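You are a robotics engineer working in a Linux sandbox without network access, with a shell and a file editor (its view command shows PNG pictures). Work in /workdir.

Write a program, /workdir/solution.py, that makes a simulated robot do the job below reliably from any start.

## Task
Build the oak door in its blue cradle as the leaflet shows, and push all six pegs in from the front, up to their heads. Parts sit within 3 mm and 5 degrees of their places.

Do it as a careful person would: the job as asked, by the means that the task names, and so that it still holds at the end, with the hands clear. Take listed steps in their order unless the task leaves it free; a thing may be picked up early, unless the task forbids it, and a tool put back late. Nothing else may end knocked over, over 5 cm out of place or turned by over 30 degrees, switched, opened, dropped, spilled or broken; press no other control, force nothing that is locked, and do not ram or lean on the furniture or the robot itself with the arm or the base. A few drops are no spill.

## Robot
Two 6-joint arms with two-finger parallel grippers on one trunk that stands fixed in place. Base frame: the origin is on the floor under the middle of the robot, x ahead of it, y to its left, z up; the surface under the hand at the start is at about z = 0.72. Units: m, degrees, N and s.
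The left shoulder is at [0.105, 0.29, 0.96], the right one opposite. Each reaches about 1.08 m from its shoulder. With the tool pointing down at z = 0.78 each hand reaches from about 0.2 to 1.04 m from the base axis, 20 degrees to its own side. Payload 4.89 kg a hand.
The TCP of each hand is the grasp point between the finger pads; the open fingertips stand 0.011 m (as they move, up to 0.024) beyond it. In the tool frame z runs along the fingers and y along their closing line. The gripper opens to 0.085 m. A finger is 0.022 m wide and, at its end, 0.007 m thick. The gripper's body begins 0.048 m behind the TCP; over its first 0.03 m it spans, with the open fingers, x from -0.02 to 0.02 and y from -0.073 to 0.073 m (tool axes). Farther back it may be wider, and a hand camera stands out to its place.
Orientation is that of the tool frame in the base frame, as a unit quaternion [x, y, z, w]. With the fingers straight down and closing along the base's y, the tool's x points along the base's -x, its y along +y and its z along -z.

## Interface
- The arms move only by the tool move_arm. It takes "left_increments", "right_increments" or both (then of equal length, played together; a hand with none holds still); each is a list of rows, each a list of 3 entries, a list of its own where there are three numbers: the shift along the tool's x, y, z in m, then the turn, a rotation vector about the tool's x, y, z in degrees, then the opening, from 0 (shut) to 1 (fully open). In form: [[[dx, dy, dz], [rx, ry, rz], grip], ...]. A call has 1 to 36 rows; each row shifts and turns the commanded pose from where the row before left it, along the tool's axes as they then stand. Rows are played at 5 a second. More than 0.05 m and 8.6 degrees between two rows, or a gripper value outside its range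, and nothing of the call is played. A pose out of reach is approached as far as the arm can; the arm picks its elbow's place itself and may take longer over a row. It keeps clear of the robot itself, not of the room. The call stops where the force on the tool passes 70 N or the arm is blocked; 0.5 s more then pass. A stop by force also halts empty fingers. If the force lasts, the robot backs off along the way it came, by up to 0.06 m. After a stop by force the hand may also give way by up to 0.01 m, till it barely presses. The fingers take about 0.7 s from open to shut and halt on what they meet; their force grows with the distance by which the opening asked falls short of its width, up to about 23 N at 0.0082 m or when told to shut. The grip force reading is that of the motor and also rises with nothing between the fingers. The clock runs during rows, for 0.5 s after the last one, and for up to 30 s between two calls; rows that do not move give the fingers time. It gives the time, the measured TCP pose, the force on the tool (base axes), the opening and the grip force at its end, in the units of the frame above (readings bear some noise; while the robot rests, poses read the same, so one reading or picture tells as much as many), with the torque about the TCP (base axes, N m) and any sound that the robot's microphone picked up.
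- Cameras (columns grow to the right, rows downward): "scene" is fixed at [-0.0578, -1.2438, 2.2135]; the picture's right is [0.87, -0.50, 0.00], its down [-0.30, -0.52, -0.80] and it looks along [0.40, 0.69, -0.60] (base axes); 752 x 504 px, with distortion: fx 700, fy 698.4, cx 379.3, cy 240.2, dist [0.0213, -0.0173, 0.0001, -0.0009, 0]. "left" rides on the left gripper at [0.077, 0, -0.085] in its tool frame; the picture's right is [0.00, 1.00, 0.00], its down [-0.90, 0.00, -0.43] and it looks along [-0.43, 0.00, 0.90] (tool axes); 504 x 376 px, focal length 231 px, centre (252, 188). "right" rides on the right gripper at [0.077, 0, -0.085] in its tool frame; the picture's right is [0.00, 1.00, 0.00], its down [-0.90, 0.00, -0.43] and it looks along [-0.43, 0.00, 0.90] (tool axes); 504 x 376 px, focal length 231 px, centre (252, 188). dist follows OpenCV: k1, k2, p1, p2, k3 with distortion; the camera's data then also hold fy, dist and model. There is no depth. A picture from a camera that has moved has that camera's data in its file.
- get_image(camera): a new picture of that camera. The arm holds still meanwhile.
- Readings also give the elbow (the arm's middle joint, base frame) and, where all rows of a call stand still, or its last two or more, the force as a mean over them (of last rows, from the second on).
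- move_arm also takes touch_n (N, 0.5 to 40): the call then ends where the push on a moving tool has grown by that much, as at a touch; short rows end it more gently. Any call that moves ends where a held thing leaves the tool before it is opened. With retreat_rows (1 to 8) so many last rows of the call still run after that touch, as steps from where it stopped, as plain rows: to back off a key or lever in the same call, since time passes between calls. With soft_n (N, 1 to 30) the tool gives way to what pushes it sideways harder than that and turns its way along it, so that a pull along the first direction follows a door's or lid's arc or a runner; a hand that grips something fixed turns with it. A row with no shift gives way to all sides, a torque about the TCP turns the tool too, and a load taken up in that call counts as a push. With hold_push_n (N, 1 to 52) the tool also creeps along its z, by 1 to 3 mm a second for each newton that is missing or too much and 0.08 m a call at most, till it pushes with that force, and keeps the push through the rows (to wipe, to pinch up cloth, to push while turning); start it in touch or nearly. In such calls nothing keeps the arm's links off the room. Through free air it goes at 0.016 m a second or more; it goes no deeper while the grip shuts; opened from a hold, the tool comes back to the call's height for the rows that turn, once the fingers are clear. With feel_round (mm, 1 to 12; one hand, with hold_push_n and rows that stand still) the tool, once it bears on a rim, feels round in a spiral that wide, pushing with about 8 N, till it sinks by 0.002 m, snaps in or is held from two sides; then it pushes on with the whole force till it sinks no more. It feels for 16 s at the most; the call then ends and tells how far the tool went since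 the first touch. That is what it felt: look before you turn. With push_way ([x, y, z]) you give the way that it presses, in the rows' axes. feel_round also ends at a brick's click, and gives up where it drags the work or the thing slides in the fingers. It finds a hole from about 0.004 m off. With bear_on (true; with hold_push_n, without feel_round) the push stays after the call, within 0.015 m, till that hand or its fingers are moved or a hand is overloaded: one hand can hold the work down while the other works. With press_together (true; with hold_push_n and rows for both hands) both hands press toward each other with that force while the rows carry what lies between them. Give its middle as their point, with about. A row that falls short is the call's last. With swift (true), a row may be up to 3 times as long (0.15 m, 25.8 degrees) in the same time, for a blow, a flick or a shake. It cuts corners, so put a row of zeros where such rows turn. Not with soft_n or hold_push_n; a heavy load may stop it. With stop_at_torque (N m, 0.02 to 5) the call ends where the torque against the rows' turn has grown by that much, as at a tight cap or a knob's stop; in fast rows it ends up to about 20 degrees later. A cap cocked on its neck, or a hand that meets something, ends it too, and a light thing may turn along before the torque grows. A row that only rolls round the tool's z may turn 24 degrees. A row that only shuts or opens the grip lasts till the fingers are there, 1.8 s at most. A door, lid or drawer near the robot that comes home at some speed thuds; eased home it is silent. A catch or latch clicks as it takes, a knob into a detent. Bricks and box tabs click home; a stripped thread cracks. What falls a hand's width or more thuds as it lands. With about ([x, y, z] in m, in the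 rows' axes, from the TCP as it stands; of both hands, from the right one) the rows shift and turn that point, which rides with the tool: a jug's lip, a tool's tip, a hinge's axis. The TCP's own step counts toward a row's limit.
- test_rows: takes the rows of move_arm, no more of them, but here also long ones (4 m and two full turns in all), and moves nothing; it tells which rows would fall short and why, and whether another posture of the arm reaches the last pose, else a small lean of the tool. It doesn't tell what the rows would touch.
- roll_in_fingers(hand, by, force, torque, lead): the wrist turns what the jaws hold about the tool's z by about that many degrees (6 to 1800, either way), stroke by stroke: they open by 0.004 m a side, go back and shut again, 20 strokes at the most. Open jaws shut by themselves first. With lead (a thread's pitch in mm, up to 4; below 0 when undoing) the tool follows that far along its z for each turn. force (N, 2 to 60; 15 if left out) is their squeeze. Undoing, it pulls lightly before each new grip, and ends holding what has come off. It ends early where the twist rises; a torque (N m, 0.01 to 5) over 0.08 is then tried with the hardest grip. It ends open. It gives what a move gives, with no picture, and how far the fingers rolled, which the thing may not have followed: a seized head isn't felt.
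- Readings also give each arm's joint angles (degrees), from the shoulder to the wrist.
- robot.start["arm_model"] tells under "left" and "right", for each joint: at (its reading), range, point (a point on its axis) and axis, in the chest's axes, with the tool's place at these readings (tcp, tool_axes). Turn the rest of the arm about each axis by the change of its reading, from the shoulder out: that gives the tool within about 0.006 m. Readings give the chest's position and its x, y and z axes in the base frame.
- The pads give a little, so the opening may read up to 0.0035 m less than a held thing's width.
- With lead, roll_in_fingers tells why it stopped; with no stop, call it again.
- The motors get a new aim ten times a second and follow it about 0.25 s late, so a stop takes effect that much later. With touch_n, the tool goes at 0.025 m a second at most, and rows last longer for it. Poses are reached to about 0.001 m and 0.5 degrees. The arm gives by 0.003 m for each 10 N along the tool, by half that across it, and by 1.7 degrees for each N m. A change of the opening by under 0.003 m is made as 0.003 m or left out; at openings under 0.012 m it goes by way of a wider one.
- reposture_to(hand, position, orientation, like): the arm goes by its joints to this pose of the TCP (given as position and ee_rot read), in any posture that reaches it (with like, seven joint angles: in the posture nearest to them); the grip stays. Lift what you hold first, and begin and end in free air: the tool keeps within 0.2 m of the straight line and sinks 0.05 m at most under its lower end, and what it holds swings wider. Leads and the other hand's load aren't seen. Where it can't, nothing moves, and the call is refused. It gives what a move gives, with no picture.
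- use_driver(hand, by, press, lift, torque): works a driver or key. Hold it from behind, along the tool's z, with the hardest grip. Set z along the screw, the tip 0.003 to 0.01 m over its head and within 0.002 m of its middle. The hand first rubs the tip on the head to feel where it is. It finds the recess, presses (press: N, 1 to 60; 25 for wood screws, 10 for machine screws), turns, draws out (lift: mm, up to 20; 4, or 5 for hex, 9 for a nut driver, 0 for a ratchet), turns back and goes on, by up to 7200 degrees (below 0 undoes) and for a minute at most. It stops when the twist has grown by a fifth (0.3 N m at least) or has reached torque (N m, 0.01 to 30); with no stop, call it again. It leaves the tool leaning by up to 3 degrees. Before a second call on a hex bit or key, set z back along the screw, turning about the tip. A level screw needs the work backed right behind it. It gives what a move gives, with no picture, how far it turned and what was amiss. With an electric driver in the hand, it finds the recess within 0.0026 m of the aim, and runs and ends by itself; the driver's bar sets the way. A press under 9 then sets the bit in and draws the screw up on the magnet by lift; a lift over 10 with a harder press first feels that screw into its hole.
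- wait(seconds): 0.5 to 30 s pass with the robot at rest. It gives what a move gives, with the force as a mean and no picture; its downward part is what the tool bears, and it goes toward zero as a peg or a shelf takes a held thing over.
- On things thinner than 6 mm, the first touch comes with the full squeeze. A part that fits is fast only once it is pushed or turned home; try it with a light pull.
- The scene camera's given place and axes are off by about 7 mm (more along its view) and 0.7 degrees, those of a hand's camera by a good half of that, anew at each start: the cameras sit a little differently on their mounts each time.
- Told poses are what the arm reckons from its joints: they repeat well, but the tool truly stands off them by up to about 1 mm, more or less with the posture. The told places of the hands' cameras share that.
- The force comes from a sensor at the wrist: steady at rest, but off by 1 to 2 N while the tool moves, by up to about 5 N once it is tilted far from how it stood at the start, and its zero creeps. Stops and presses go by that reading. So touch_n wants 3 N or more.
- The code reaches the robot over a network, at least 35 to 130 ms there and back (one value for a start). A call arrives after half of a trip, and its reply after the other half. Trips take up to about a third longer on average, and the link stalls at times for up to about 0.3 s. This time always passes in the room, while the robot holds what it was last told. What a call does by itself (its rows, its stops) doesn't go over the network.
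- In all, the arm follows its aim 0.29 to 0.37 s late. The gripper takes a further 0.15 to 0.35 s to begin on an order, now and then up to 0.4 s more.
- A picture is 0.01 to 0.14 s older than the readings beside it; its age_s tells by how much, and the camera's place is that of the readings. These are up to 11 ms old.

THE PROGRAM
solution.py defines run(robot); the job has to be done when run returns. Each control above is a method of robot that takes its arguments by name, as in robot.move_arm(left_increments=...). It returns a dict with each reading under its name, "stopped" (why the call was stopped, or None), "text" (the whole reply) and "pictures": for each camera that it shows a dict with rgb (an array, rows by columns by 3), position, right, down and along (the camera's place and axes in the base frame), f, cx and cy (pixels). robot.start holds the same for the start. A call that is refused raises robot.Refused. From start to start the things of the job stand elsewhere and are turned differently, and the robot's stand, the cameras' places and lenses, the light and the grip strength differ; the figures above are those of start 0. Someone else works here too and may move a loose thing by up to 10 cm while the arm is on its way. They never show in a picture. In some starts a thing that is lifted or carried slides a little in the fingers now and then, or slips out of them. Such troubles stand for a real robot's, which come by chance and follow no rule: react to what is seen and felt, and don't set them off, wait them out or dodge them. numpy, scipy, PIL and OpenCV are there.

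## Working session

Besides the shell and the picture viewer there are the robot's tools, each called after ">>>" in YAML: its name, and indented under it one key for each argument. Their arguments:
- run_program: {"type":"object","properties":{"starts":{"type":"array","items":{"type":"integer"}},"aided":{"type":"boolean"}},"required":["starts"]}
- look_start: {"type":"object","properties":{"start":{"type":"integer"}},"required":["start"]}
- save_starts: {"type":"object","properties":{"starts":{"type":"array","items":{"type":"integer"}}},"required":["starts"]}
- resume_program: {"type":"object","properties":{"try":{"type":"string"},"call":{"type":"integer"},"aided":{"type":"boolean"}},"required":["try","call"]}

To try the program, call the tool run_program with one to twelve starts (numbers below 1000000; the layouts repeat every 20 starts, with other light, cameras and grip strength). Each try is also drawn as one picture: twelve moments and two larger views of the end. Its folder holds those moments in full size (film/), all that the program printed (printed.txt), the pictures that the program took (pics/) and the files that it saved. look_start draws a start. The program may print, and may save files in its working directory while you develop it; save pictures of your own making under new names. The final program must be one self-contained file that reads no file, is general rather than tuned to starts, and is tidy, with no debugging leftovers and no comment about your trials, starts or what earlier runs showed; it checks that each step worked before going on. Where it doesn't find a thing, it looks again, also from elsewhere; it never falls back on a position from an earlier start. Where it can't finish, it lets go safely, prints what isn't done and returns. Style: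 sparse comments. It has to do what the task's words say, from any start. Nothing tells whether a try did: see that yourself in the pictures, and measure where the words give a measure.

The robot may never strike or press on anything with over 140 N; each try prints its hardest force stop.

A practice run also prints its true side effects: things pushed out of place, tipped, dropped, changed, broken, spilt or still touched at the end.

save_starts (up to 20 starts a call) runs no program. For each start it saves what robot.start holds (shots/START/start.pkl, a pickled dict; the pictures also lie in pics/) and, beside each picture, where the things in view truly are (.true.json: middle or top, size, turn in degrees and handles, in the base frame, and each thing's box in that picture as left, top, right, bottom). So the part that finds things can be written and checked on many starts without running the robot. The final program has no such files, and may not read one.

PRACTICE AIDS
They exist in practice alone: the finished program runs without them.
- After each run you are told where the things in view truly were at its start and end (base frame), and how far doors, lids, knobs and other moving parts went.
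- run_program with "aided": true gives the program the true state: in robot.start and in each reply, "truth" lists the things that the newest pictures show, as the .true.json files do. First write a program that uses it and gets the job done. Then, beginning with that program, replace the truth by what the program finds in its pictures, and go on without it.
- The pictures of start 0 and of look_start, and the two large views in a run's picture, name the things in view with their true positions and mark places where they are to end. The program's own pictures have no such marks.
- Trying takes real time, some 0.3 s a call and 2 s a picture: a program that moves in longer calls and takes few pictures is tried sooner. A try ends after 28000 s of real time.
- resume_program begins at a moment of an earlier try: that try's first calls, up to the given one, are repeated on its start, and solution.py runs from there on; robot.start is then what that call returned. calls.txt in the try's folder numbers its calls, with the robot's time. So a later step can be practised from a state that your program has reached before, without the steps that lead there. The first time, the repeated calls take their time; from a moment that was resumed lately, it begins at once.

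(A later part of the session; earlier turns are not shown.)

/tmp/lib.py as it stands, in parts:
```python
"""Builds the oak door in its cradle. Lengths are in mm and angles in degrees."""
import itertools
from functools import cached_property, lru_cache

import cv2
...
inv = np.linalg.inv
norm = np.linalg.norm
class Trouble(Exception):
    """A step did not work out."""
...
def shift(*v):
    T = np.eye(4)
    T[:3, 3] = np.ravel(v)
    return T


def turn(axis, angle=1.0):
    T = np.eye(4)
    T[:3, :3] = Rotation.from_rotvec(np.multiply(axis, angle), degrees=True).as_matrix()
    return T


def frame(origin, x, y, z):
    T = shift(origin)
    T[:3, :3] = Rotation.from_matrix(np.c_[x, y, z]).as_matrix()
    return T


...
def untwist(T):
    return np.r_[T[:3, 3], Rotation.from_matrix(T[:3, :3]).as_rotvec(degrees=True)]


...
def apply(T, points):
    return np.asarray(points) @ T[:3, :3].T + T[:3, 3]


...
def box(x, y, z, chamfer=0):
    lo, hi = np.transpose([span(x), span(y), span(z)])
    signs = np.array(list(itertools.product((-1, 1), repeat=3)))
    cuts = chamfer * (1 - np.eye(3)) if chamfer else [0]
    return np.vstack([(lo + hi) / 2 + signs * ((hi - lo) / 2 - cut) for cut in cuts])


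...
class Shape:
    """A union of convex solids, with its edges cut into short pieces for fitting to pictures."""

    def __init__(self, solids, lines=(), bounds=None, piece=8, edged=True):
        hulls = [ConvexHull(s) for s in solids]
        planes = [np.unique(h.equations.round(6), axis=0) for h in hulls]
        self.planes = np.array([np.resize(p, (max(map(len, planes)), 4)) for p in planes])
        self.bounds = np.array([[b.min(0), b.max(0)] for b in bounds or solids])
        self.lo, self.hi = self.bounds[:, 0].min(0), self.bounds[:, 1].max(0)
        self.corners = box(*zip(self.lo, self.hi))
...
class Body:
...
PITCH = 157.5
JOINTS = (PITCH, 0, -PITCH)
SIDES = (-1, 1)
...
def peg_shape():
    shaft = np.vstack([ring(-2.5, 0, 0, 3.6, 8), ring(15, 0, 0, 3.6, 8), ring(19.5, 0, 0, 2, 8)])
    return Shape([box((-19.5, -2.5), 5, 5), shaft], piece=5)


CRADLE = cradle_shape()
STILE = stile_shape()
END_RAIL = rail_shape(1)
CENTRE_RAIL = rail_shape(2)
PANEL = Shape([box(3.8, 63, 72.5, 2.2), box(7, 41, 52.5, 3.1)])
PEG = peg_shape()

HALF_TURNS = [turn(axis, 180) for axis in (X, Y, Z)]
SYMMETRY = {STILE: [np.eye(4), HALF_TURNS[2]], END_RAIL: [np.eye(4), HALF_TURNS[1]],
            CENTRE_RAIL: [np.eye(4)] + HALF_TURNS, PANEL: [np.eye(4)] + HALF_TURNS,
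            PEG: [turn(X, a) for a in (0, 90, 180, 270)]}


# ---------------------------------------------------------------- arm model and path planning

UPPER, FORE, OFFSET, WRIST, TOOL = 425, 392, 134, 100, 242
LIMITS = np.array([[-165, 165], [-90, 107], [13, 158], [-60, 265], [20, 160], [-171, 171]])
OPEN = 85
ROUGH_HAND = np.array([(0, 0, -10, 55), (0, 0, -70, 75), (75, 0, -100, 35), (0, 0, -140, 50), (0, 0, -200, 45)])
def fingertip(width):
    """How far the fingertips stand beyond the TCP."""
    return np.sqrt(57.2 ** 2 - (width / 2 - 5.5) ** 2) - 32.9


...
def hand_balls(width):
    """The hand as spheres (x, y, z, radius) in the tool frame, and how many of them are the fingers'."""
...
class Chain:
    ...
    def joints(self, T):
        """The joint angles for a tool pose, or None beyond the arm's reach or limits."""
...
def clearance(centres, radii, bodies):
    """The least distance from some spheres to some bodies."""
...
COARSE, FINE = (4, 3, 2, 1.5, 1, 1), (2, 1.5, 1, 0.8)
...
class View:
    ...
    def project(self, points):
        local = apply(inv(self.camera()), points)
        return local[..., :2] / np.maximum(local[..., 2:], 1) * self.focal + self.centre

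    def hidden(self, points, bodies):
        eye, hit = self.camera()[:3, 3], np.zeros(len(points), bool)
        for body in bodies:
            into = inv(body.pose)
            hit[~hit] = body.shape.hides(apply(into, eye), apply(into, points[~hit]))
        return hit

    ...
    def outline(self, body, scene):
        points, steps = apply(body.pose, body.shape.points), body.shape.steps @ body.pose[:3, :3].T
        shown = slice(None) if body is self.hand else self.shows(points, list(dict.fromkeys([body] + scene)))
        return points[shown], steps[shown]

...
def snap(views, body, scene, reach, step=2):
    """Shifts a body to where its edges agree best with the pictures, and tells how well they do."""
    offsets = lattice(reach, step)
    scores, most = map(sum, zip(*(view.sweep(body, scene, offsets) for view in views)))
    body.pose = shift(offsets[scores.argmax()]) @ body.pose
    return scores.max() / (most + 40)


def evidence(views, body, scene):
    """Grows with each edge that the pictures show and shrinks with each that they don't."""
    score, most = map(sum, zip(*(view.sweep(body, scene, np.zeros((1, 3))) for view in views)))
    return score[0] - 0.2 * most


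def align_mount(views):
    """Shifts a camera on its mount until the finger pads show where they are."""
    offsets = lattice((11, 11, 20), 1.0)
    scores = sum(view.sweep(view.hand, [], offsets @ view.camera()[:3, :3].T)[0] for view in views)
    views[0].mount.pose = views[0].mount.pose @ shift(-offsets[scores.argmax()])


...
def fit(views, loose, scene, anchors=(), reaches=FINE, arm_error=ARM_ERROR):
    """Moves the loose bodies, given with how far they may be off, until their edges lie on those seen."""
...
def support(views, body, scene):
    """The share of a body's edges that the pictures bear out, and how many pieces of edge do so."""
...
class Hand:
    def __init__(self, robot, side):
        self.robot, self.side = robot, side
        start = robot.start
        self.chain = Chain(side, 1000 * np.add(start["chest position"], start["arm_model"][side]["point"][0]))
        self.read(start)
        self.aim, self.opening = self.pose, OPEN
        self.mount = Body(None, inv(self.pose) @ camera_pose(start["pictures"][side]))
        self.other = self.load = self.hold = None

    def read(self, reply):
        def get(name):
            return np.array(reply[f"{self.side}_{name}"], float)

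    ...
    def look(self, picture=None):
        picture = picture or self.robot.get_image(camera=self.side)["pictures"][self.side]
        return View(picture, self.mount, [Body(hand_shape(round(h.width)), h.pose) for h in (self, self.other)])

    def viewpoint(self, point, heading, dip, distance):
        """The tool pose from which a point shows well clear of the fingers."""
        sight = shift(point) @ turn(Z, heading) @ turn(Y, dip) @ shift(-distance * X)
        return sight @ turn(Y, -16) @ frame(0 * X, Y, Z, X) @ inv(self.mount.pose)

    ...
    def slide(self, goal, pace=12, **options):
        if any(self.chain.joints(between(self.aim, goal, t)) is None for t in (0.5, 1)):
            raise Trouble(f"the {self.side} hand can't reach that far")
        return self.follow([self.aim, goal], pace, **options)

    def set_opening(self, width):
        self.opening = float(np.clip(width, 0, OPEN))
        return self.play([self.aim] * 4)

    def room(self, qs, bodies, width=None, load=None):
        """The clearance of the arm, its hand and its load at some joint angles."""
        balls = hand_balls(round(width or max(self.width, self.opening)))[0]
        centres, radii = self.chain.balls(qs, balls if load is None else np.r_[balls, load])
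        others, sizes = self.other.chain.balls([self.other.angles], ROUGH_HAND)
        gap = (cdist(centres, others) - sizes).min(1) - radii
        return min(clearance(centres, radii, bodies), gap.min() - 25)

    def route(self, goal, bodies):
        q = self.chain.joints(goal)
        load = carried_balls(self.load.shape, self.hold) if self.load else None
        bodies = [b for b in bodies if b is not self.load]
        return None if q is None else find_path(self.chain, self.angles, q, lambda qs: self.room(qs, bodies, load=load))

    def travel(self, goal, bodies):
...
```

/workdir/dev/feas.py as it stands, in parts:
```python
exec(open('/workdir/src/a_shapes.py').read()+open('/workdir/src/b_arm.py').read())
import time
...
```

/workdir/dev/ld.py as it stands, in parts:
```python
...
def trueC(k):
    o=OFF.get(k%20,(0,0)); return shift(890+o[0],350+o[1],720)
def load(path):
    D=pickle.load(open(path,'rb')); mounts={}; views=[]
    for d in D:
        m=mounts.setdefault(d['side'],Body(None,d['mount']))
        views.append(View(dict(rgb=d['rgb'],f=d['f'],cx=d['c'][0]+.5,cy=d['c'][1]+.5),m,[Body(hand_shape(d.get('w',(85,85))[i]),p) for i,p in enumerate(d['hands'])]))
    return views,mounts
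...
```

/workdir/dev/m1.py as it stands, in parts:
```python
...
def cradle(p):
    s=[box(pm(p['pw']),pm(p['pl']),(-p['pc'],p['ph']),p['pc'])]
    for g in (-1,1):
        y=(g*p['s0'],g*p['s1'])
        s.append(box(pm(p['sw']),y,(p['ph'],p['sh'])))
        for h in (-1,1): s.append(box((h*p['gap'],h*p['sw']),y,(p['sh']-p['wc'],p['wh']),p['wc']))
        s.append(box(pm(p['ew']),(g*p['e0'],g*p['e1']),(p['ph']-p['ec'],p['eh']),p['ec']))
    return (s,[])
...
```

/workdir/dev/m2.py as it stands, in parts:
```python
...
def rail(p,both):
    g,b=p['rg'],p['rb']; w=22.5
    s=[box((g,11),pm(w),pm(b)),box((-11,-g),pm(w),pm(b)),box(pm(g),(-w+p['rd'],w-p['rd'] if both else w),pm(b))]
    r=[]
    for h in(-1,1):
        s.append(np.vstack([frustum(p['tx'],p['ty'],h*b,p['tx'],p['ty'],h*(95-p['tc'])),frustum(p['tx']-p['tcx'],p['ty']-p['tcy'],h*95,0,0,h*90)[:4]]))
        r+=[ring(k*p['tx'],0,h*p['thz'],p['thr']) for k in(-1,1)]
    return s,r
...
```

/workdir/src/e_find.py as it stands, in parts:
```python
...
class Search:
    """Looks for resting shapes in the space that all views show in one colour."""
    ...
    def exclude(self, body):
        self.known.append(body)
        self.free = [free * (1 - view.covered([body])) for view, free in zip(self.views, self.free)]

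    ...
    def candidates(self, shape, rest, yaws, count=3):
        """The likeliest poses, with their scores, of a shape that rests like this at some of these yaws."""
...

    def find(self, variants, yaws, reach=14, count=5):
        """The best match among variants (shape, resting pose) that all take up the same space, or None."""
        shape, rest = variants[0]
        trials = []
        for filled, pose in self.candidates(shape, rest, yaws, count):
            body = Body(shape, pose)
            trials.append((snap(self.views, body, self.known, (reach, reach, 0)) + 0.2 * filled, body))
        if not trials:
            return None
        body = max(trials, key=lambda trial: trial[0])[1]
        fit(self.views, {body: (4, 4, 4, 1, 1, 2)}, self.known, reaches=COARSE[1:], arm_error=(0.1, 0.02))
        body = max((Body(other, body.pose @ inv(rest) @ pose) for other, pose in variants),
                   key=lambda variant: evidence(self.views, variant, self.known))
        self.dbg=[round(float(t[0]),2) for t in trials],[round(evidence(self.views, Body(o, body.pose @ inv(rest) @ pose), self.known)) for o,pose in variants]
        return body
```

```bash
cd /workdir && python3 - <<'E'
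s=open('/workdir/src/e_find.py').read()
i=s.index("        self.dbg="); j=s.index("\n",i)+1
s=s[:i]+s[j:]
s=s.replace('''        body = max((Body(other, body.pose @ inv(rest) @ pose) for other, pose in variants),
                   key=lambda variant: evidence(self.views, variant, self.known))
        return body
''','''        body = max((Body(other, body.pose @ inv(rest) @ pose) for other, pose in variants),
                   key=lambda variant: evidence(self.views, variant, self.known))
        return body if support(self.views, body, self.known)[0] > 0.28 else None
''').replace("def find(self, variants, yaws, reach=14, count=5):","def find(self, variants, yaws, reach, count=12):")
open('/workdir/src/e_find.py','w').write(s)

s=open('/workdir/src/a_shapes.py').read()
s=s.replace('''PEG = peg_shape()
''','''PEG = peg_shape()
PEG_HEAD = Shape([box((-19.5, -2.5), 5, 5)], piece=5)
PLATE = Shape([box(45, 215, (0, 14))])

# What holds a part before it is picked, in that part's frame.
RAIL_RACK = Shape([box((4.5 * s, 20 * s), 38, (-103, -65)) for s in SIDES], edged=False)
PANEL_RACK = Shape([box((4.5 * s, 14 * s), 72, (-78, -55)) for s in SIDES], edged=False)
PEG_BLOCK = Shape([box((-2.5, 22), 20, (-33, 12))], edged=False)

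TABLE = Shape([box(900, 900, (-100, 0))], edged=False)
LEAFLET = Shape([box((x, 500), 900, (0, z)) for x, z in ((85, 80), (110, 160), (145, 290))], edged=False)
UNSEEN = Shape([box(900, 900, (0, 215))], edged=False)
''')
open('/workdir/src/a_shapes.py','w').write(s)

s=open('/workdir/src/d_hand.py').read()
s=s.replace('''        self.other = self.load = self.hold = None
''','''        self.other = self.load = self.hold = None
        self.claim = []
''')
s=s.replace('''    def room(self, qs, bodies, width=None, load=None):''','''    def room(self, qs, bodies, width=None, load=None, alone=False):''')
s=s.replace('''        others, sizes = self.other.chain.balls([self.other.angles], ROUGH_HAND)
''','''        if alone:
            return clearance(centres, radii, bodies)
        others, sizes = self.other.chain.balls([self.other.angles] + self.other.claim, ROUGH_HAND)
''')
open('/workdir/src/d_hand.py','w').write(s)
E
cat > src/f_job.py <<'E'


# ---------------------------------------------------------------- grips and steps

Grip = namedtuple("Grip", "cost pose width")
Step = namedtuple("Step", "name shape place facing way")
Plan = namedtuple("Plan", "cost hand same hold width")
STANDOFF = 45
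UPRIGHT = np.eye(4)


def grip(cost, axis, point, lean, flip, width, depth):
    """Fingers that close along the axis, lean about it, and reach past the point by depth."""
    z = apply(turn(axis, lean), -Z)
    return Grip(cost, frame(point - z * (fingertip(width) - depth), np.cross(axis * flip, z), axis * flip, z), width)


def grips_through(cost, height, width, depth):
    return [grip(cost + abs(lean) / 20, X, height * Z, lean, flip, width, depth)
            for lean in (0, -12, 12, -24, 24, -35, 35, -45, 45) for flip in SIDES]


def peg_grip(cost, lean):
    """The pads' leading corner lies just behind the underside of the head."""
    pose = grip(cost, Y, 0 * X, lean, 1, 10, 0).pose
    return Grip(cost, shift(-4.5 * X + 11 * pose[:3, 0]) @ pose, 10)


RAIL_GRIPS = grips_through(3, 48, 22, 14) + [
    grip(abs(lean + 30) / 20 + (flip < 0) + (height > 50) / 2, Y, height * Z, lean, flip, 45, 14)
    for lean in range(-60, 31, 10) for flip in SIDES for height in (46, 54)]
GRIPS = {STILE: grips_through(0, 7, 22, 14), END_RAIL: RAIL_GRIPS, CENTRE_RAIL: RAIL_GRIPS,
         PANEL: grips_through(0, 28, 14, 11) + grips_through(0.3, 40, 14, 11) + grips_through(1.5, 63, 7.6, 8),
         PEG: [peg_grip(abs(lean + 45) / 10, lean) for lean in (-30, -37, -45, -52)]}

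# A step's way runs from free air to where the part is lined up by eye, then on to its seat.
STEPS = [Step("lower stile", STILE, 72.5 * Z, UPRIGHT, [65 * Z, 43 * Z])]
STEPS += [Step(f"{name} rail", shape, y * Y + 160 * Z, facing, [58 * Z, 37 * Z]) for name, shape, y, facing in (
    ("left", END_RAIL, PITCH, UPRIGHT), ("right", END_RAIL, -PITCH, HALF_TURNS[2]), ("centre", CENTRE_RAIL, 0, UPRIGHT))]
STEPS += [Step(f"{name} panel", PANEL, y * Y + 159.5 * Z, UPRIGHT, [146 * Z - 45 * X, 145 * Z - 14 * X, 145 * Z])
          for name, y in (("left", PITCH / 2), ("right", -PITCH / 2))]
STEPS += [Step("upper stile", STILE, 247.5 * Z, HALF_TURNS[1], [55 * Z, 37 * Z])]
STEPS += [Step(f"{row} {name} peg", PEG, y * Y + z * Z - 8.5 * X, UPRIGHT, [-50 * X, -29 * X])
          for row, z in (("lower", 78), ("upper", 242)) for name, y in zip(("left", "centre", "right"), JOINTS)]

# Kinds of part as they are laid out: count, variants, yaws, search reach, the shape itself, its rack, the way out.
STOCK = [
    (2, [(STILE, shift(22.5 * Z) @ HALF_TURNS[1]), (STILE, shift(22.5 * Z))], np.arange(-90, 90, 2), 8),
    (3, [(END_RAIL, shift(103 * Z)), (END_RAIL, shift(103 * Z) @ HALF_TURNS[2])], [0], 20),
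    (6, [(PEG_HEAD, shift(33 * Z) @ turn(Y, -4))], [0], 8),
    (2, [(PANEL, shift(78.5 * Z))], [0], 24)]
RACKS = {END_RAIL: RAIL_RACK, CENTRE_RAIL: RAIL_RACK, PANEL: PANEL_RACK, PEG: PEG_BLOCK}
WAY_OUT = {STILE: 40 * Z, END_RAIL: 50 * Z, CENTRE_RAIL: 50 * Z, PANEL: 38 * Z, PEG: -40 * X}

SIGHTS = [[((-70, 230, 60), -75, 45, 380), ((-90, 130, 40), -35, 55, 400),
           ((-80, 0, 30), 0, 68, 390), ((-70, -60, 30), 30, 52, 420)],
          [((-70, -300, 50), 75, 45, 380), ((-90, -200, 30), 40, 55, 400),
           ((-90, -280, 30), 0, 60, 360), ((-70, -90, 30), 5, 52, 430)]]
NUDGES = sorted(itertools.product((0, -15, 15, -30, 30, -45, 45), (0, -8, 8, -16), (0, 60, 120, 180)),
                key=lambda n: abs(n[0]) / 15 + abs(n[1]) / 8 + n[2] / 60)


# ---------------------------------------------------------------- the job

class Job:
    def __init__(self, robot):
        self.robot = robot
        self.hands = left, right = Hand(robot, "left"), Hand(robot, "right")
        left.other, right.other = right, left
        self.cradle = Body(CRADLE, shift(800, 0, 720))
        self.loose, self.racks, self.placed = [], [], {}
        self.seen = False
        self.door = None

    def scene(self, *without):
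        return [b for b in [self.cradle] + self.loose + self.racks + list(self.placed.values()) if b not in without]

    def obstacles(self, *without):
        shapes = [TABLE, LEAFLET] + [UNSEEN] * (not self.seen)
        return self.scene(*without) + [Body(shape, self.cradle.pose) for shape in shapes]

    def park(self, hand):
        goal = shift(hand.chain.base + (340, -60 * hand.chain.mirror[1], 150)) @ HALF_TURNS[1]
        if norm(untwist(inv(goal) @ hand.pose)) > 5:
            hand.travel(goal, self.obstacles())

    def glance(self, hand, point, heading, dip, distance):
        """A view of a point from about this direction, or None where the hand can't get to any."""
        for more in NUDGES:
            goal = hand.viewpoint(point, *np.add((heading, dip, distance), more))
            q = hand.chain.joints(goal)
            if (q is not None and hand.room([q], self.obstacles()) > 18
                    and not hand.look_from(goal).hidden(point[None], hand.look_from(goal).hands[1:])[0]
                    and hand.route(goal, self.obstacles())):
                hand.travel(goal, self.obstacles())
                return hand.look()
        return None

    def tour(self):
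        views = []
        for hand, sights in zip(self.hands, SIGHTS):
            self.park(hand.other)
            views += [self.glance(hand, apply(self.cradle.pose, point), *way) for point, *way in sights]
        return [view for view in views if view]

    def spot_cradle(self, views):
        found = Search(views, blue, shift(720 * Z), ((400, 1200), 850)).candidates(PLATE, UPRIGHT, np.arange(-90, 90, 3), 1)
        if not found:
            raise Trouble("the cradle isn't in sight")
        self.cradle.pose = found[0][1]

    def survey(self):
        views = [hand.look(self.robot.start["pictures"][hand.side]) for hand in self.hands]
        self.spot_cradle(views)
        self.cradle.pose = shift(self.cradle.pose[:3, 3])
        views += self.tour()
        for hand in self.hands:
            align_mount([view for view in views if view.mount is hand.mount])
        self.spot_cradle(views)
        snap(views, self.cradle, [], (14, 14, 0))
        mounts = {hand.mount: (4, 0.4) for hand in self.hands}
        fit(views, {self.cradle: (10, 10, 2, 0.02, 0.02, 3), **mounts}, [], reaches=COARSE + FINE)
        self.door = self.cradle.pose
        search = Search(views, oak, self.cradle.pose, ((-320, 80), (-520, 450)), [self.cradle])
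        for count, *kind in STOCK:
            for _ in range(count):
                part = search.find(*kind)
                if part is None:
                    raise Trouble("a part isn't in sight")
                part.shape = PEG if part.shape is PEG_HEAD else part.shape
                search.exclude(part)
                self.loose.append(part)
                if part.shape in RACKS:
                    self.racks.append(Body(RACKS[part.shape], self.door @ shift(apply(inv(self.door), part.pose[:3, 3]))))
                    search.known.append(self.racks[-1])
        scene = self.scene()
        max((p for p in self.loose if p.shape is END_RAIL), key=lambda rail: evidence(
            views, Body(CENTRE_RAIL, rail.pose), self.scene(rail)) - evidence(views, rail, scene)).shape = CENTRE_RAIL
        fit(views, {self.cradle: (1, 1, 1, 0.02, 0.02, 0.2), **dict.fromkeys(self.loose, (2, 0.5)), **mounts}, scene)
        self.door, self.seen = self.cradle.pose, True

    def goal(self, step):
        return self.door @ shift(step.place) @ step.facing

    def along(self, offset):
        return shift(self.door[:3, :3] @ offset)

    def plan(self, part, pose, step):
        """The easiest hand and grip that take a part from this pose to the step's seat, or None."""
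        plans, obstacles = [], self.obstacles(part)
        for hand, same, option in itertools.product(self.hands, SYMMETRY[part.shape], GRIPS[part.shape]):
            hold = inv(option.pose) @ step.facing
            pick, seat = pose @ same @ inv(hold), self.goal(step) @ inv(hold)
            if pick[2, 2] > -0.3:
                continue
            poses = [pick, seat, self.along(WAY_OUT[part.shape]) @ pick, pick @ shift(-STANDOFF * Z),
                     seat @ shift(-STANDOFF * Z)] + [self.along(offset) @ seat for offset in step.way]
            qs = [hand.chain.joints(T) for T in poses]
            if any(q is None for q in qs):
                continue
            balls, fingers = hand_balls(round(option.width))
            own = clearance(balls[fingers:, :3], balls[fingers:, 3], [Body(part.shape, hold)])
            room = hand.room(qs, obstacles, option.width + 2 * MARGIN[part.shape], alone=True)
            if own < 3 or room < (0.5 if part.shape is PEG else 3):
                continue
            slack = np.minimum(qs - LIMITS[:, 0], LIMITS[:, 1] - qs).min(0)
            cost = option.cost + max(0, 10 - room) / 4 + np.clip(25 - slack, 0, None).sum() / 8
            plans.append(Plan(cost + abs(qs[0][5] - qs[1][5]) / 200, hand, same, hold, option.width))
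        return min(plans, key=lambda plan: plan.cost, default=None)

    def do(self, step):
        parts = sorted((p for p in self.loose if p.shape is step.shape), key=lambda p: p.pose[0, 3] - p.pose[1, 3] / 9)
        for part in parts:
            plan = self.plan(part, part.pose, step)
            if plan:
                self.transfer(part, plan, step)
                self.loose.remove(part)
                self.placed[step.name] = part
                return
        for part, rack in itertools.product(parts, self.racks):
            if rack.shape is RACKS.get(part.shape) and all(norm((p.pose - rack.pose)[:3, 3]) > 15 for p in self.loose):
                relay = Step("relay", part.shape, apply(inv(self.door), rack.pose[:3, 3]), UPRIGHT,
                             [WAY_OUT[part.shape] + 8 * Z, WAY_OUT[part.shape] - 13 * Z])
                plan = self.plan(part, part.pose, relay)
                if plan and self.plan(part, rack.pose, step):
                    self.transfer(part, plan, relay)
                    return self.do(step)
        raise Trouble("no hand can bring the part there")

    def transfer(self, part, plan, step):
        hand = plan.hand
        self.park(hand.other)
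        self.pick(part, plan)
        hand.travel(self.along(step.way[0]) @ self.goal(step) @ inv(hand.hold), self.obstacles())
        self.insert(hand, step)
        self.release(hand, plan.width + 2 * MARGIN[part.shape])

    def pick(self, part, plan):
        hand = plan.hand
        part.pose = part.pose @ plan.same
        hand.opening = plan.width + 2 * MARGIN[part.shape]
        hand.travel(part.pose @ inv(plan.hold) @ shift(-STANDOFF * Z), self.obstacles())
        view = hand.look()
        fit([view], {part: (1.5, 0.5)}, self.scene(), reaches=COARSE[1:], arm_error=(0.05, 0.01))
        if support([view], part, self.scene())[0] < 0.3:
            raise Trouble("the part isn't where it was")
        if hand.slide(part.pose @ inv(plan.hold), 5, touch_n=8):
            raise Trouble("the fingers met something")
        hand.set_opening(0)
        if not -4 < hand.width - plan.width < 2:
            raise Trouble("the fingers didn't close on the part")
        hand.load, hand.hold = part, inv(hand.pose) @ part.pose
        if hand.slide(self.along(WAY_OUT[part.shape]) @ hand.aim, 6):
            raise Trouble("the part didn't come free")

    def sight(self, hand, step):
        """Finds how the held part lies against the work."""
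        part = hand.load
        views = [hand.look()]
        if abs(hand.hold[1, 0]) > 0.7:
            hand.claim = [hand.chain.joints(self.goal(step) @ inv(hand.hold))]
            views.append(self.glance(hand.other, part.pose[:3, 3] - 30 * Z, 0, 20, 260))
            hand.claim = []
        views = [view for view in views if view]
        anchors = [self.cradle] + list(self.placed.values())
        fit(views, {part: (3, 2)}, self.scene(), anchors, COARSE)
        hand.hold = inv(hand.pose) @ part.pose
        return views

    def insert(self, hand, step):
        hand.slide(self.along(step.way[1]) @ self.goal(step) @ inv(hand.hold), 6, touch_n=6)
        self.sight(hand, step)
        seat = self.goal(step) @ inv(hand.hold)
        for offset in step.way[1:]:
            if hand.slide(self.along(offset) @ seat, 3, touch_n=6):
                raise Trouble("the part met something")
        inward = -step.way[-1] / norm(step.way[-1])
        for force in (6, 14, 24):
            hand.slide(self.along(inward * 2) @ seat, 2.5, touch_n=force)
            short = (self.door[:3, :3] @ inward) @ (seat - hand.pose)[:3, 3]
            if short < 1.2:
                return
        raise Trouble("the part doesn't go home")

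    def release(self, hand, opening):
        hand.load = None
        hand.set_opening(opening)
        hand.slide(hand.aim @ shift(-STANDOFF * Z), 10)


MARGIN = {STILE: 9, END_RAIL: 8, CENTRE_RAIL: 8, PANEL: 7, PEG: 6}


def run(robot):
    job = Job(robot)
    job.survey()
    for step in STEPS:
        job.do(step)
    for hand in job.hands:
        job.park(hand)
E
python3 - <<'E'
s=open('/workdir/src/a_shapes.py').read()
s=s.replace("import itertools\n","import itertools\nfrom collections import namedtuple\n")
open('/workdir/src/a_shapes.py','w').write(s)
s=open('/workdir/src/f_job.py').read()
s=s.replace('''            if (q is not None and hand.room([q], self.obstacles()) > 18
                    and not hand.look_from(goal).hidden(point[None], hand.look_from(goal).hands[1:])[0]
                    and hand.route(goal, self.obstacles())):
''','''            if q is not None and hand.room([q], self.obstacles()) > 18 and hand.route(goal, self.obstacles()):
''')
open('/workdir/src/f_job.py','w').write(s)
E
cat > dev/mk.sh <<'E'
cd /workdir; cat src/[a-z]_*.py > /tmp/lib.py
E
sh dev/mk.sh
cat > dev/t7.py <<'E'
exec(open('/workdir/dev/ld.py').read())
# dry planning on true layouts
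class R: pass
def world(k):
    robot=R(); robot.start=pickle.load(open(f'/workdir/shots/{k}/start.pkl','rb'))
    job=Job(robot); C=job.door=job.cradle.pose=trueC(k); job.seen=True
    for t in json.load(open(f'/workdir/shots/{k}/pics/000_left.true.json'))['things']:
        if 'stile' in t['name']: job.loose.append(Body(STILE,shift(np.array(t['centre'])*1000+.5*Z)@turn(Z,t['yaw']+90)@turn(Y,t['tilt'])))
    for sh,p in [(END_RAIL,(-180,290,103)),(END_RAIL,(-80,290,103)),(CENTRE_RAIL,(20,290,103)),(PANEL,(-50,-320,78.5)),(PANEL,(30,-320,78.5))]+[(PEG,(-149.3,-425+38*i,33)) for i in range(6)]:
        job.loose.append(Body(sh,C@shift(p)@turn(Y,-4*(sh is PEG)))); job.racks.append(Body(RACKS[sh],C@shift(p)))
    return job
def fake(self,part,plan,step):
    G=step.facing@inv(plan.hold); h=plan.hand
    q=[h.chain.joints(T@inv(plan.hold)) for T in (part.pose@plan.same,self.along(step.way[-1])@self.goal(step))]
    print('  %-17s %-5s cost %.1f w%2.0f z'%(step.name,h.side,plan.cost,plan.width),G[:3,2],'cam',G[:3,0],'tcp z %.0f'%G[2,3],'elbow %.0f %.0f q7 %.0f %.0f'%(q[0][2],q[1][2],q[0][5],q[1][5]))
    part.pose=self.goal(step)
Job.transfer=fake
if __name__=='__main__':
  for k in map(int,sys.argv[1:]):
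    job=world(k); print('==',k); t=time.time()
    for step in STEPS[:8]+STEPS[-1:]:
        try: job.do(step)
        except Trouble as e: print('  ',step.name,e)
    print(round(time.time()-t,1))
E
python3 dev/t7.py 0 4 13
```

```text
== 0
  lower stile       left  cost 0.0 w22 z [ 0.  0. -1.] cam [ 0. -1.  0.] tcp z 17 elbow 87 52 q7 82 86
  left rail         left  cost 0.1 w45 z [ 0.5   0.   -0.87] cam [-0.87  0.   -0.5 ] tcp z 53 elbow 110 78 q7 -32 -16
  right rail        left  cost 3.0 w45 z [ 0.17 -0.   -0.98] cam [-0.98  0.   -0.17] tcp z 54 elbow 52 48 q7 155 7
  centre rail       left  cost 0.1 w45 z [ 0.5   0.   -0.87] cam [-0.87  0.   -0.5 ] tcp z 53 elbow 72 79 q7 -24 -5
  left panel        left  cost 1.9 w14 z [ 0.  0. -1.] cam [ 0. -1.  0.] tcp z 41 elbow 38 24 q7 108 80
  right panel       left  cost 4.9 w14 z [ 0.   -0.41 -0.91] cam [ 0.   -0.91  0.41] tcp z 52 elbow 21 25 q7 101 83
  upper stile       left  cost 1.1 w22 z [-0.  0. -1.] cam [ 0. -1.  0.] tcp z 17 elbow 101 33 q7 86 86
  lower left peg    left  cost 1.8 w10 z [ 0.71  0.   -0.71] cam [-0.71  0.   -0.71] tcp z 9 elbow 107 102 q7 13 -15
  upper right peg   left  cost 1.7 w10 z [ 0.71  0.   -0.71] cam [-0.71  0.   -0.71] tcp z 9 elbow 103 94 q7 15 6
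1.6
== 4
  lower stile       right cost 0.3 w22 z [ 0.  0. -1.] cam [ 0. -1.  0.] tcp z 17 elbow 73 37 q7 -76 -81
  left rail         left  cost 0.0 w45 z [ 0.5   0.   -0.87] cam [-0.87  0.   -0.5 ] tcp z 53 elbow 105 51 q7 13 18
  right rail        right cost 6.1 w22 z [-0.   -0.41 -0.91] cam [ 0.    0.91 -0.41] tcp z 57 elbow 35 33 q7 -66 96
  centre rail       left  cost 1.6 w45 z [ 0.87  0.   -0.5 ] cam [-0.5   0.   -0.87] tcp z 50 elbow 79 39 q7 6 18
  left panel        right cost 7.0 w 8 z [ 0.    0.71 -0.71] cam [ 0.   -0.71 -0.71] tcp z 75 elbow 56 25 q7 -125 -87
  right panel       right cost 3.2 w14 z [ 0.    0.21 -0.98] cam [0.   0.98 0.21] tcp z 41 elbow 41 18 q7 74 90
  upper stile       right cost 2.2 w22 z [ 0.    0.57 -0.82] cam [0.   0.82 0.57] tcp z 15 elbow 99 38 q7 84 89
  lower left peg    right cost 1.8 w10 z [ 0.71  0.   -0.71] cam [-0.71  0.   -0.71] tcp z 9 elbow 121 76 q7 -8 18
  upper right peg   right cost 1.7 w10 z [ 0.71  0.   -0.71] cam [-0.71  0.   -0.71] tcp z 9 elbow 122 99 q7 -11 -1
1.3
== 13
  lower stile       left  cost 2.2 w22 z [ 0.   -0.41 -0.91] cam [ 0.   -0.91  0.41] tcp z 16 elbow 72 49 q7 99 93
  left rail         left  cost 0.1 w45 z [ 0.5   0.   -0.87] cam [-0.87  0.   -0.5 ] tcp z 53 elbow 117 77 q7 -15 -2
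  right rail        left  cost 4.9 w45 z [ 0.34  0.   -0.94] cam [0.94 0.   0.34] tcp z 53 elbow 46 34 q7 -10 -160
  centre rail       left  cost 0.1 w45 z [ 0.5   0.   -0.87] cam [-0.87  0.   -0.5 ] tcp z 53 elbow 79 68 q7 -11 9
  left panel        left  cost 5.2 w 8 z [ 0.   -0.57 -0.82] cam [ 0.   -0.82  0.57] tcp z 76 elbow 27 24 q7 115 82
  relay             right cost 1.3 w14 z [ 0.    0.41 -0.91] cam [ 0.   -0.91 -0.41] tcp z 40 elbow 40 64 q7 -89 -89
  right panel       left  cost 7.0 w 8 z [ 0.   -0.71 -0.71] cam [ 0.   -0.71  0.71] tcp z 75 elbow 36 25 q7 116 93
  upper stile       left  cost 2.3 w22 z [ 0.   -0.57 -0.82] cam [ 0.   -0.82  0.57] tcp z 15 elbow 94 38 q7 63 89
  lower left peg    left  cost 1.8 w10 z [ 0.71  0.   -0.71] cam [-0.71  0.   -0.71] tcp z 9 elbow 83 101 q7 25 -1
  upper right peg   right cost 1.7 w10 z [ 0.71  0.   -0.71] cam [-0.71  0.   -0.71] tcp z 9 elbow 107 76 q7 12 18
1.8
```

```bash
cd /workdir && cat > dev/wrap.py <<'E'


# ======== development logging
import pickle, traceback, time, os
np.set_printoptions(suppress=True, linewidth=220, precision=2)
_log = open("log.txt", "w"); _n = {"calls": 0, "fit": 0, "job": None, "t0": time.time()}
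NM = {STILE: "stile", END_RAIL: "end", CENTRE_RAIL: "centre", PANEL: "panel", PEG: "peg", CRADLE: "cradle"}
def log(*a): print(*a, file=_log, flush=True)
def rel(T):
    return untwist(inv(_n["job"].cradle.pose) @ T)
class Spy:
    def __init__(s, r): s.r = r; s.start = r.start; s.Refused = r.Refused
    def __getattr__(s, k):
        def f(**kw):
            _n["calls"] += 1; rep = getattr(s.r, k)(**kw); _n["rep"] = rep
            if "truth" in rep and k == "get_image": _n["truth"] = rep["truth"]
            return rep
        return f
_play = Hand.play
def play(self, poses, **o):
    st = _play(self, poses, **o); rep = _n["rep"]
    snd = [l for l in rep["text"].split("\n") if any(w in l.lower() for w in ("sound", "heard", "click", "thud"))]
    log("   #%d t%.0f %s n%d" % (_n["calls"], rep["clock"], self.side[0], len(poses)), "at", rel(self.pose)[:3].round(1), "err", (self.pose - poses[-1])[:3, 3].round(1),
        "%.1f°" % norm(untwist(inv(self.pose) @ poses[-1])[3:]), "F", self.force.round(1), "w%.1f" % self.width, o or "", (st or "")[:90], *snd)
    return st
Hand.play = play
def overlay(view, bodies, scene, sc=2):
    im = cv2.resize(view.image.astype(np.uint8)[:, :, ::-1], None, fx=sc, fy=sc, interpolation=cv2.INTER_CUBIC)
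    for i, b in enumerate(bodies):
        P, D = view.outline(b, scene)
        a, c = [(view.project(P + q * .25 * D) + .5) * sc - .5 for q in (-1, 1)]
        for p, q in zip(a, c): cv2.line(im, tuple((p * 16).astype(int)), tuple((q * 16).astype(int)), (0, 255, 0) if i == 0 else (255, 255, 0), 1, cv2.LINE_AA, 4)
    return cv2.rotate(im, cv2.ROTATE_180)
SHAPES = {v: k for k, v in list(globals().items()) if isinstance(v, Shape)}
def pack(views, bodies):
    return dict(views=[dict(rgb=v.image.astype(np.uint8), f=v.focal, c=v.centre, side=int(v.mount is _n["job"].hands[1].mount), mount=v.mount.pose, hands=[b.pose for b in v.hands], w=v.widths) for v in views],
                bodies=[(SHAPES.get(b.shape), b.pose) for b in bodies])
_look = Hand.look
def look(self, *a):
    v = _look(self, *a); v.widths = [round(h.width) for h in (self, self.other)]; return v
Hand.look = look
_fit = fit
def fit(views, loose, scene, anchors=(), *a, **kw):
    job = _n["job"]
    if not job.seen or _n.get("quiet"): return _fit(views, loose, scene, anchors, *a, **kw)
    _n["fit"] += 1; before = {b: b.pose for b in list(loose) + [v.hand for v in views]}
    everything = list(dict.fromkeys(list(loose) + list(anchors) + scene)); data = pack(views, everything); data.update(n=len(loose), anchors=len(anchors), sig=list(loose.values()))
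    pickle.dump(data, open("fit%03d.pkl" % _n["fit"], "wb"))
    out = _fit(views, loose, scene, anchors, *a, **kw)
    for b in loose:
        if b.shape: log("  fit%03d" % _n["fit"], NM.get(b.shape), rel(b.pose).round(1), "moved", np.r_[(b.pose - before[b])[:3, 3], untwist(inv(before[b]) @ b.pose)[3:]].round(1), "sup", np.round([support([v], b, scene) for v in views], 2).tolist())
    if anchors: log("         views moved", *[np.r_[(v.hand.pose - before[v.hand])[:3, 3], untwist(inv(before[v.hand]) @ v.hand.pose)[3:]].round(2) for v in views])
    for i, v in enumerate(views): cv2.imwrite("fit%03d_%d.jpg" % (_n["fit"], i), overlay(v, [b for b in list(loose) + list(anchors) if b.shape], scene))
    return out
_transfer = Job.transfer
def transfer(self, part, plan, step):
    G = step.facing @ inv(plan.hold)
    log("==", step.name, plan.hand.side, "cost %.1f w%.0f z" % (plan.cost, plan.width), G[:3, 2], "cam", G[:3, 0], "goal", rel(self.goal(step)).round(1), "real %.0fs" % (time.time() - _n["t0"]))
    return _transfer(self, part, plan, step)
Job.transfer = transfer
_init = Job.__init__
def init(self, robot): _n["job"] = self; _init(self, robot)
Job.__init__ = init
_trouble = Trouble.__init__
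def trouble(self, *a): log("!! TROUBLE", *a); Exception.__init__(self, *a)
Trouble.__init__ = trouble
_run = run
def run(robot):
    try: _run(Spy(robot))
    except Exception: log(traceback.format_exc()); print(traceback.format_exc()[-300:])
    log("done real %.0fs" % (time.time() - _n["t0"]))
E
cat > dev/dev.sh <<'E'
cd /workdir; sh dev/mk.sh; cat /tmp/lib.py dev/wrap.py > solution.py
E
sh dev/dev.sh
```

```text
(no output)
```

>>> run_program:
  starts: [0]

```text
start 0: the program ran to its end; ended at 223 s after 90 calls; force stops 0; side effects: none; picture: runs/008_start0/film.png
truly, at the start (base frame, m): grooved door stile middle [0.76, 0.354, 0.742], turned -92.0 degrees; grooved door stile middle [0.683, 0.317, 0.742], turned -91.0 degrees; end door rail middle [0.71, 0.64, 0.823], turned -90.0 degrees; centre door rail middle [0.91, 0.64, 0.823], turned -90.0 degrees; end door rail middle [0.81, 0.64, 0.823], turned -90.0 degrees; raised door panel middle [0.84, 0.03, 0.798], turned -90.0 degrees; raised door panel middle [0.92, 0.03, 0.798], turned -90.0 degrees; square headed peg middle [0.741, 0.115, 0.753], turned -90.0 degrees; square headed peg middle [0.741, 0.077, 0.753], turned -90.0 degrees; square headed peg middle [0.741, 0.039, 0.753], turned -90.0 degrees; square headed peg middle [0.741, 0.001, 0.753], turned -90.0 degrees; square headed peg middle [0.741, -0.037, 0.753], turned -90.0 degrees; square headed peg middle [0.741, -0.075, 0.753], turned -90.0 degrees
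truly, at the end (base frame, m): grooved door stile middle [0.89, 0.351, 0.792], turned -90.0 degrees; grooved door stile middle [0.683, 0.317, 0.742], turned -91.0 degrees; end door rail middle [0.89, 0.509, 0.88], turned -90.0 degrees; centre door rail middle [0.89, 0.351, 0.88], turned -90.0 degrees; end door rail middle [0.89, 0.194, 0.88], turned 90.0 degrees; raised door panel middle [0.85, 0.411, 0.792], turned -90.0 degrees; raised door panel middle [0.92, 0.03, 0.798], turned -90.0 degrees; square headed peg middle [0.741, 0.115, 0.753], turned -90.0 degrees; square headed peg middle [0.741, 0.077, 0.753], turned -90.0 degrees; square headed peg middle [0.741, 0.039, 0.753], turned -90.0 degrees; square headed peg middle [0.741, 0.001, 0.753], turned -90.0 degrees; square headed peg middle [0.741, -0.037, 0.753], turned -90.0 degrees; square headed peg middle [0.741, -0.075, 0.753], turned -90.0 degrees
^^^^^^^^^^^^^^^^^^^^^^^^^^^^^^^^^^^^^^^^
  File "solution.py", line 614, in travel
    raise Trouble(f"the {self.side} hand was stopped: {stopped}")
<run_path>.Trouble: the left hand was stopped: stopped in row 18 (left hand): the held thing left the tool; the commanded pose is now the measured one
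```

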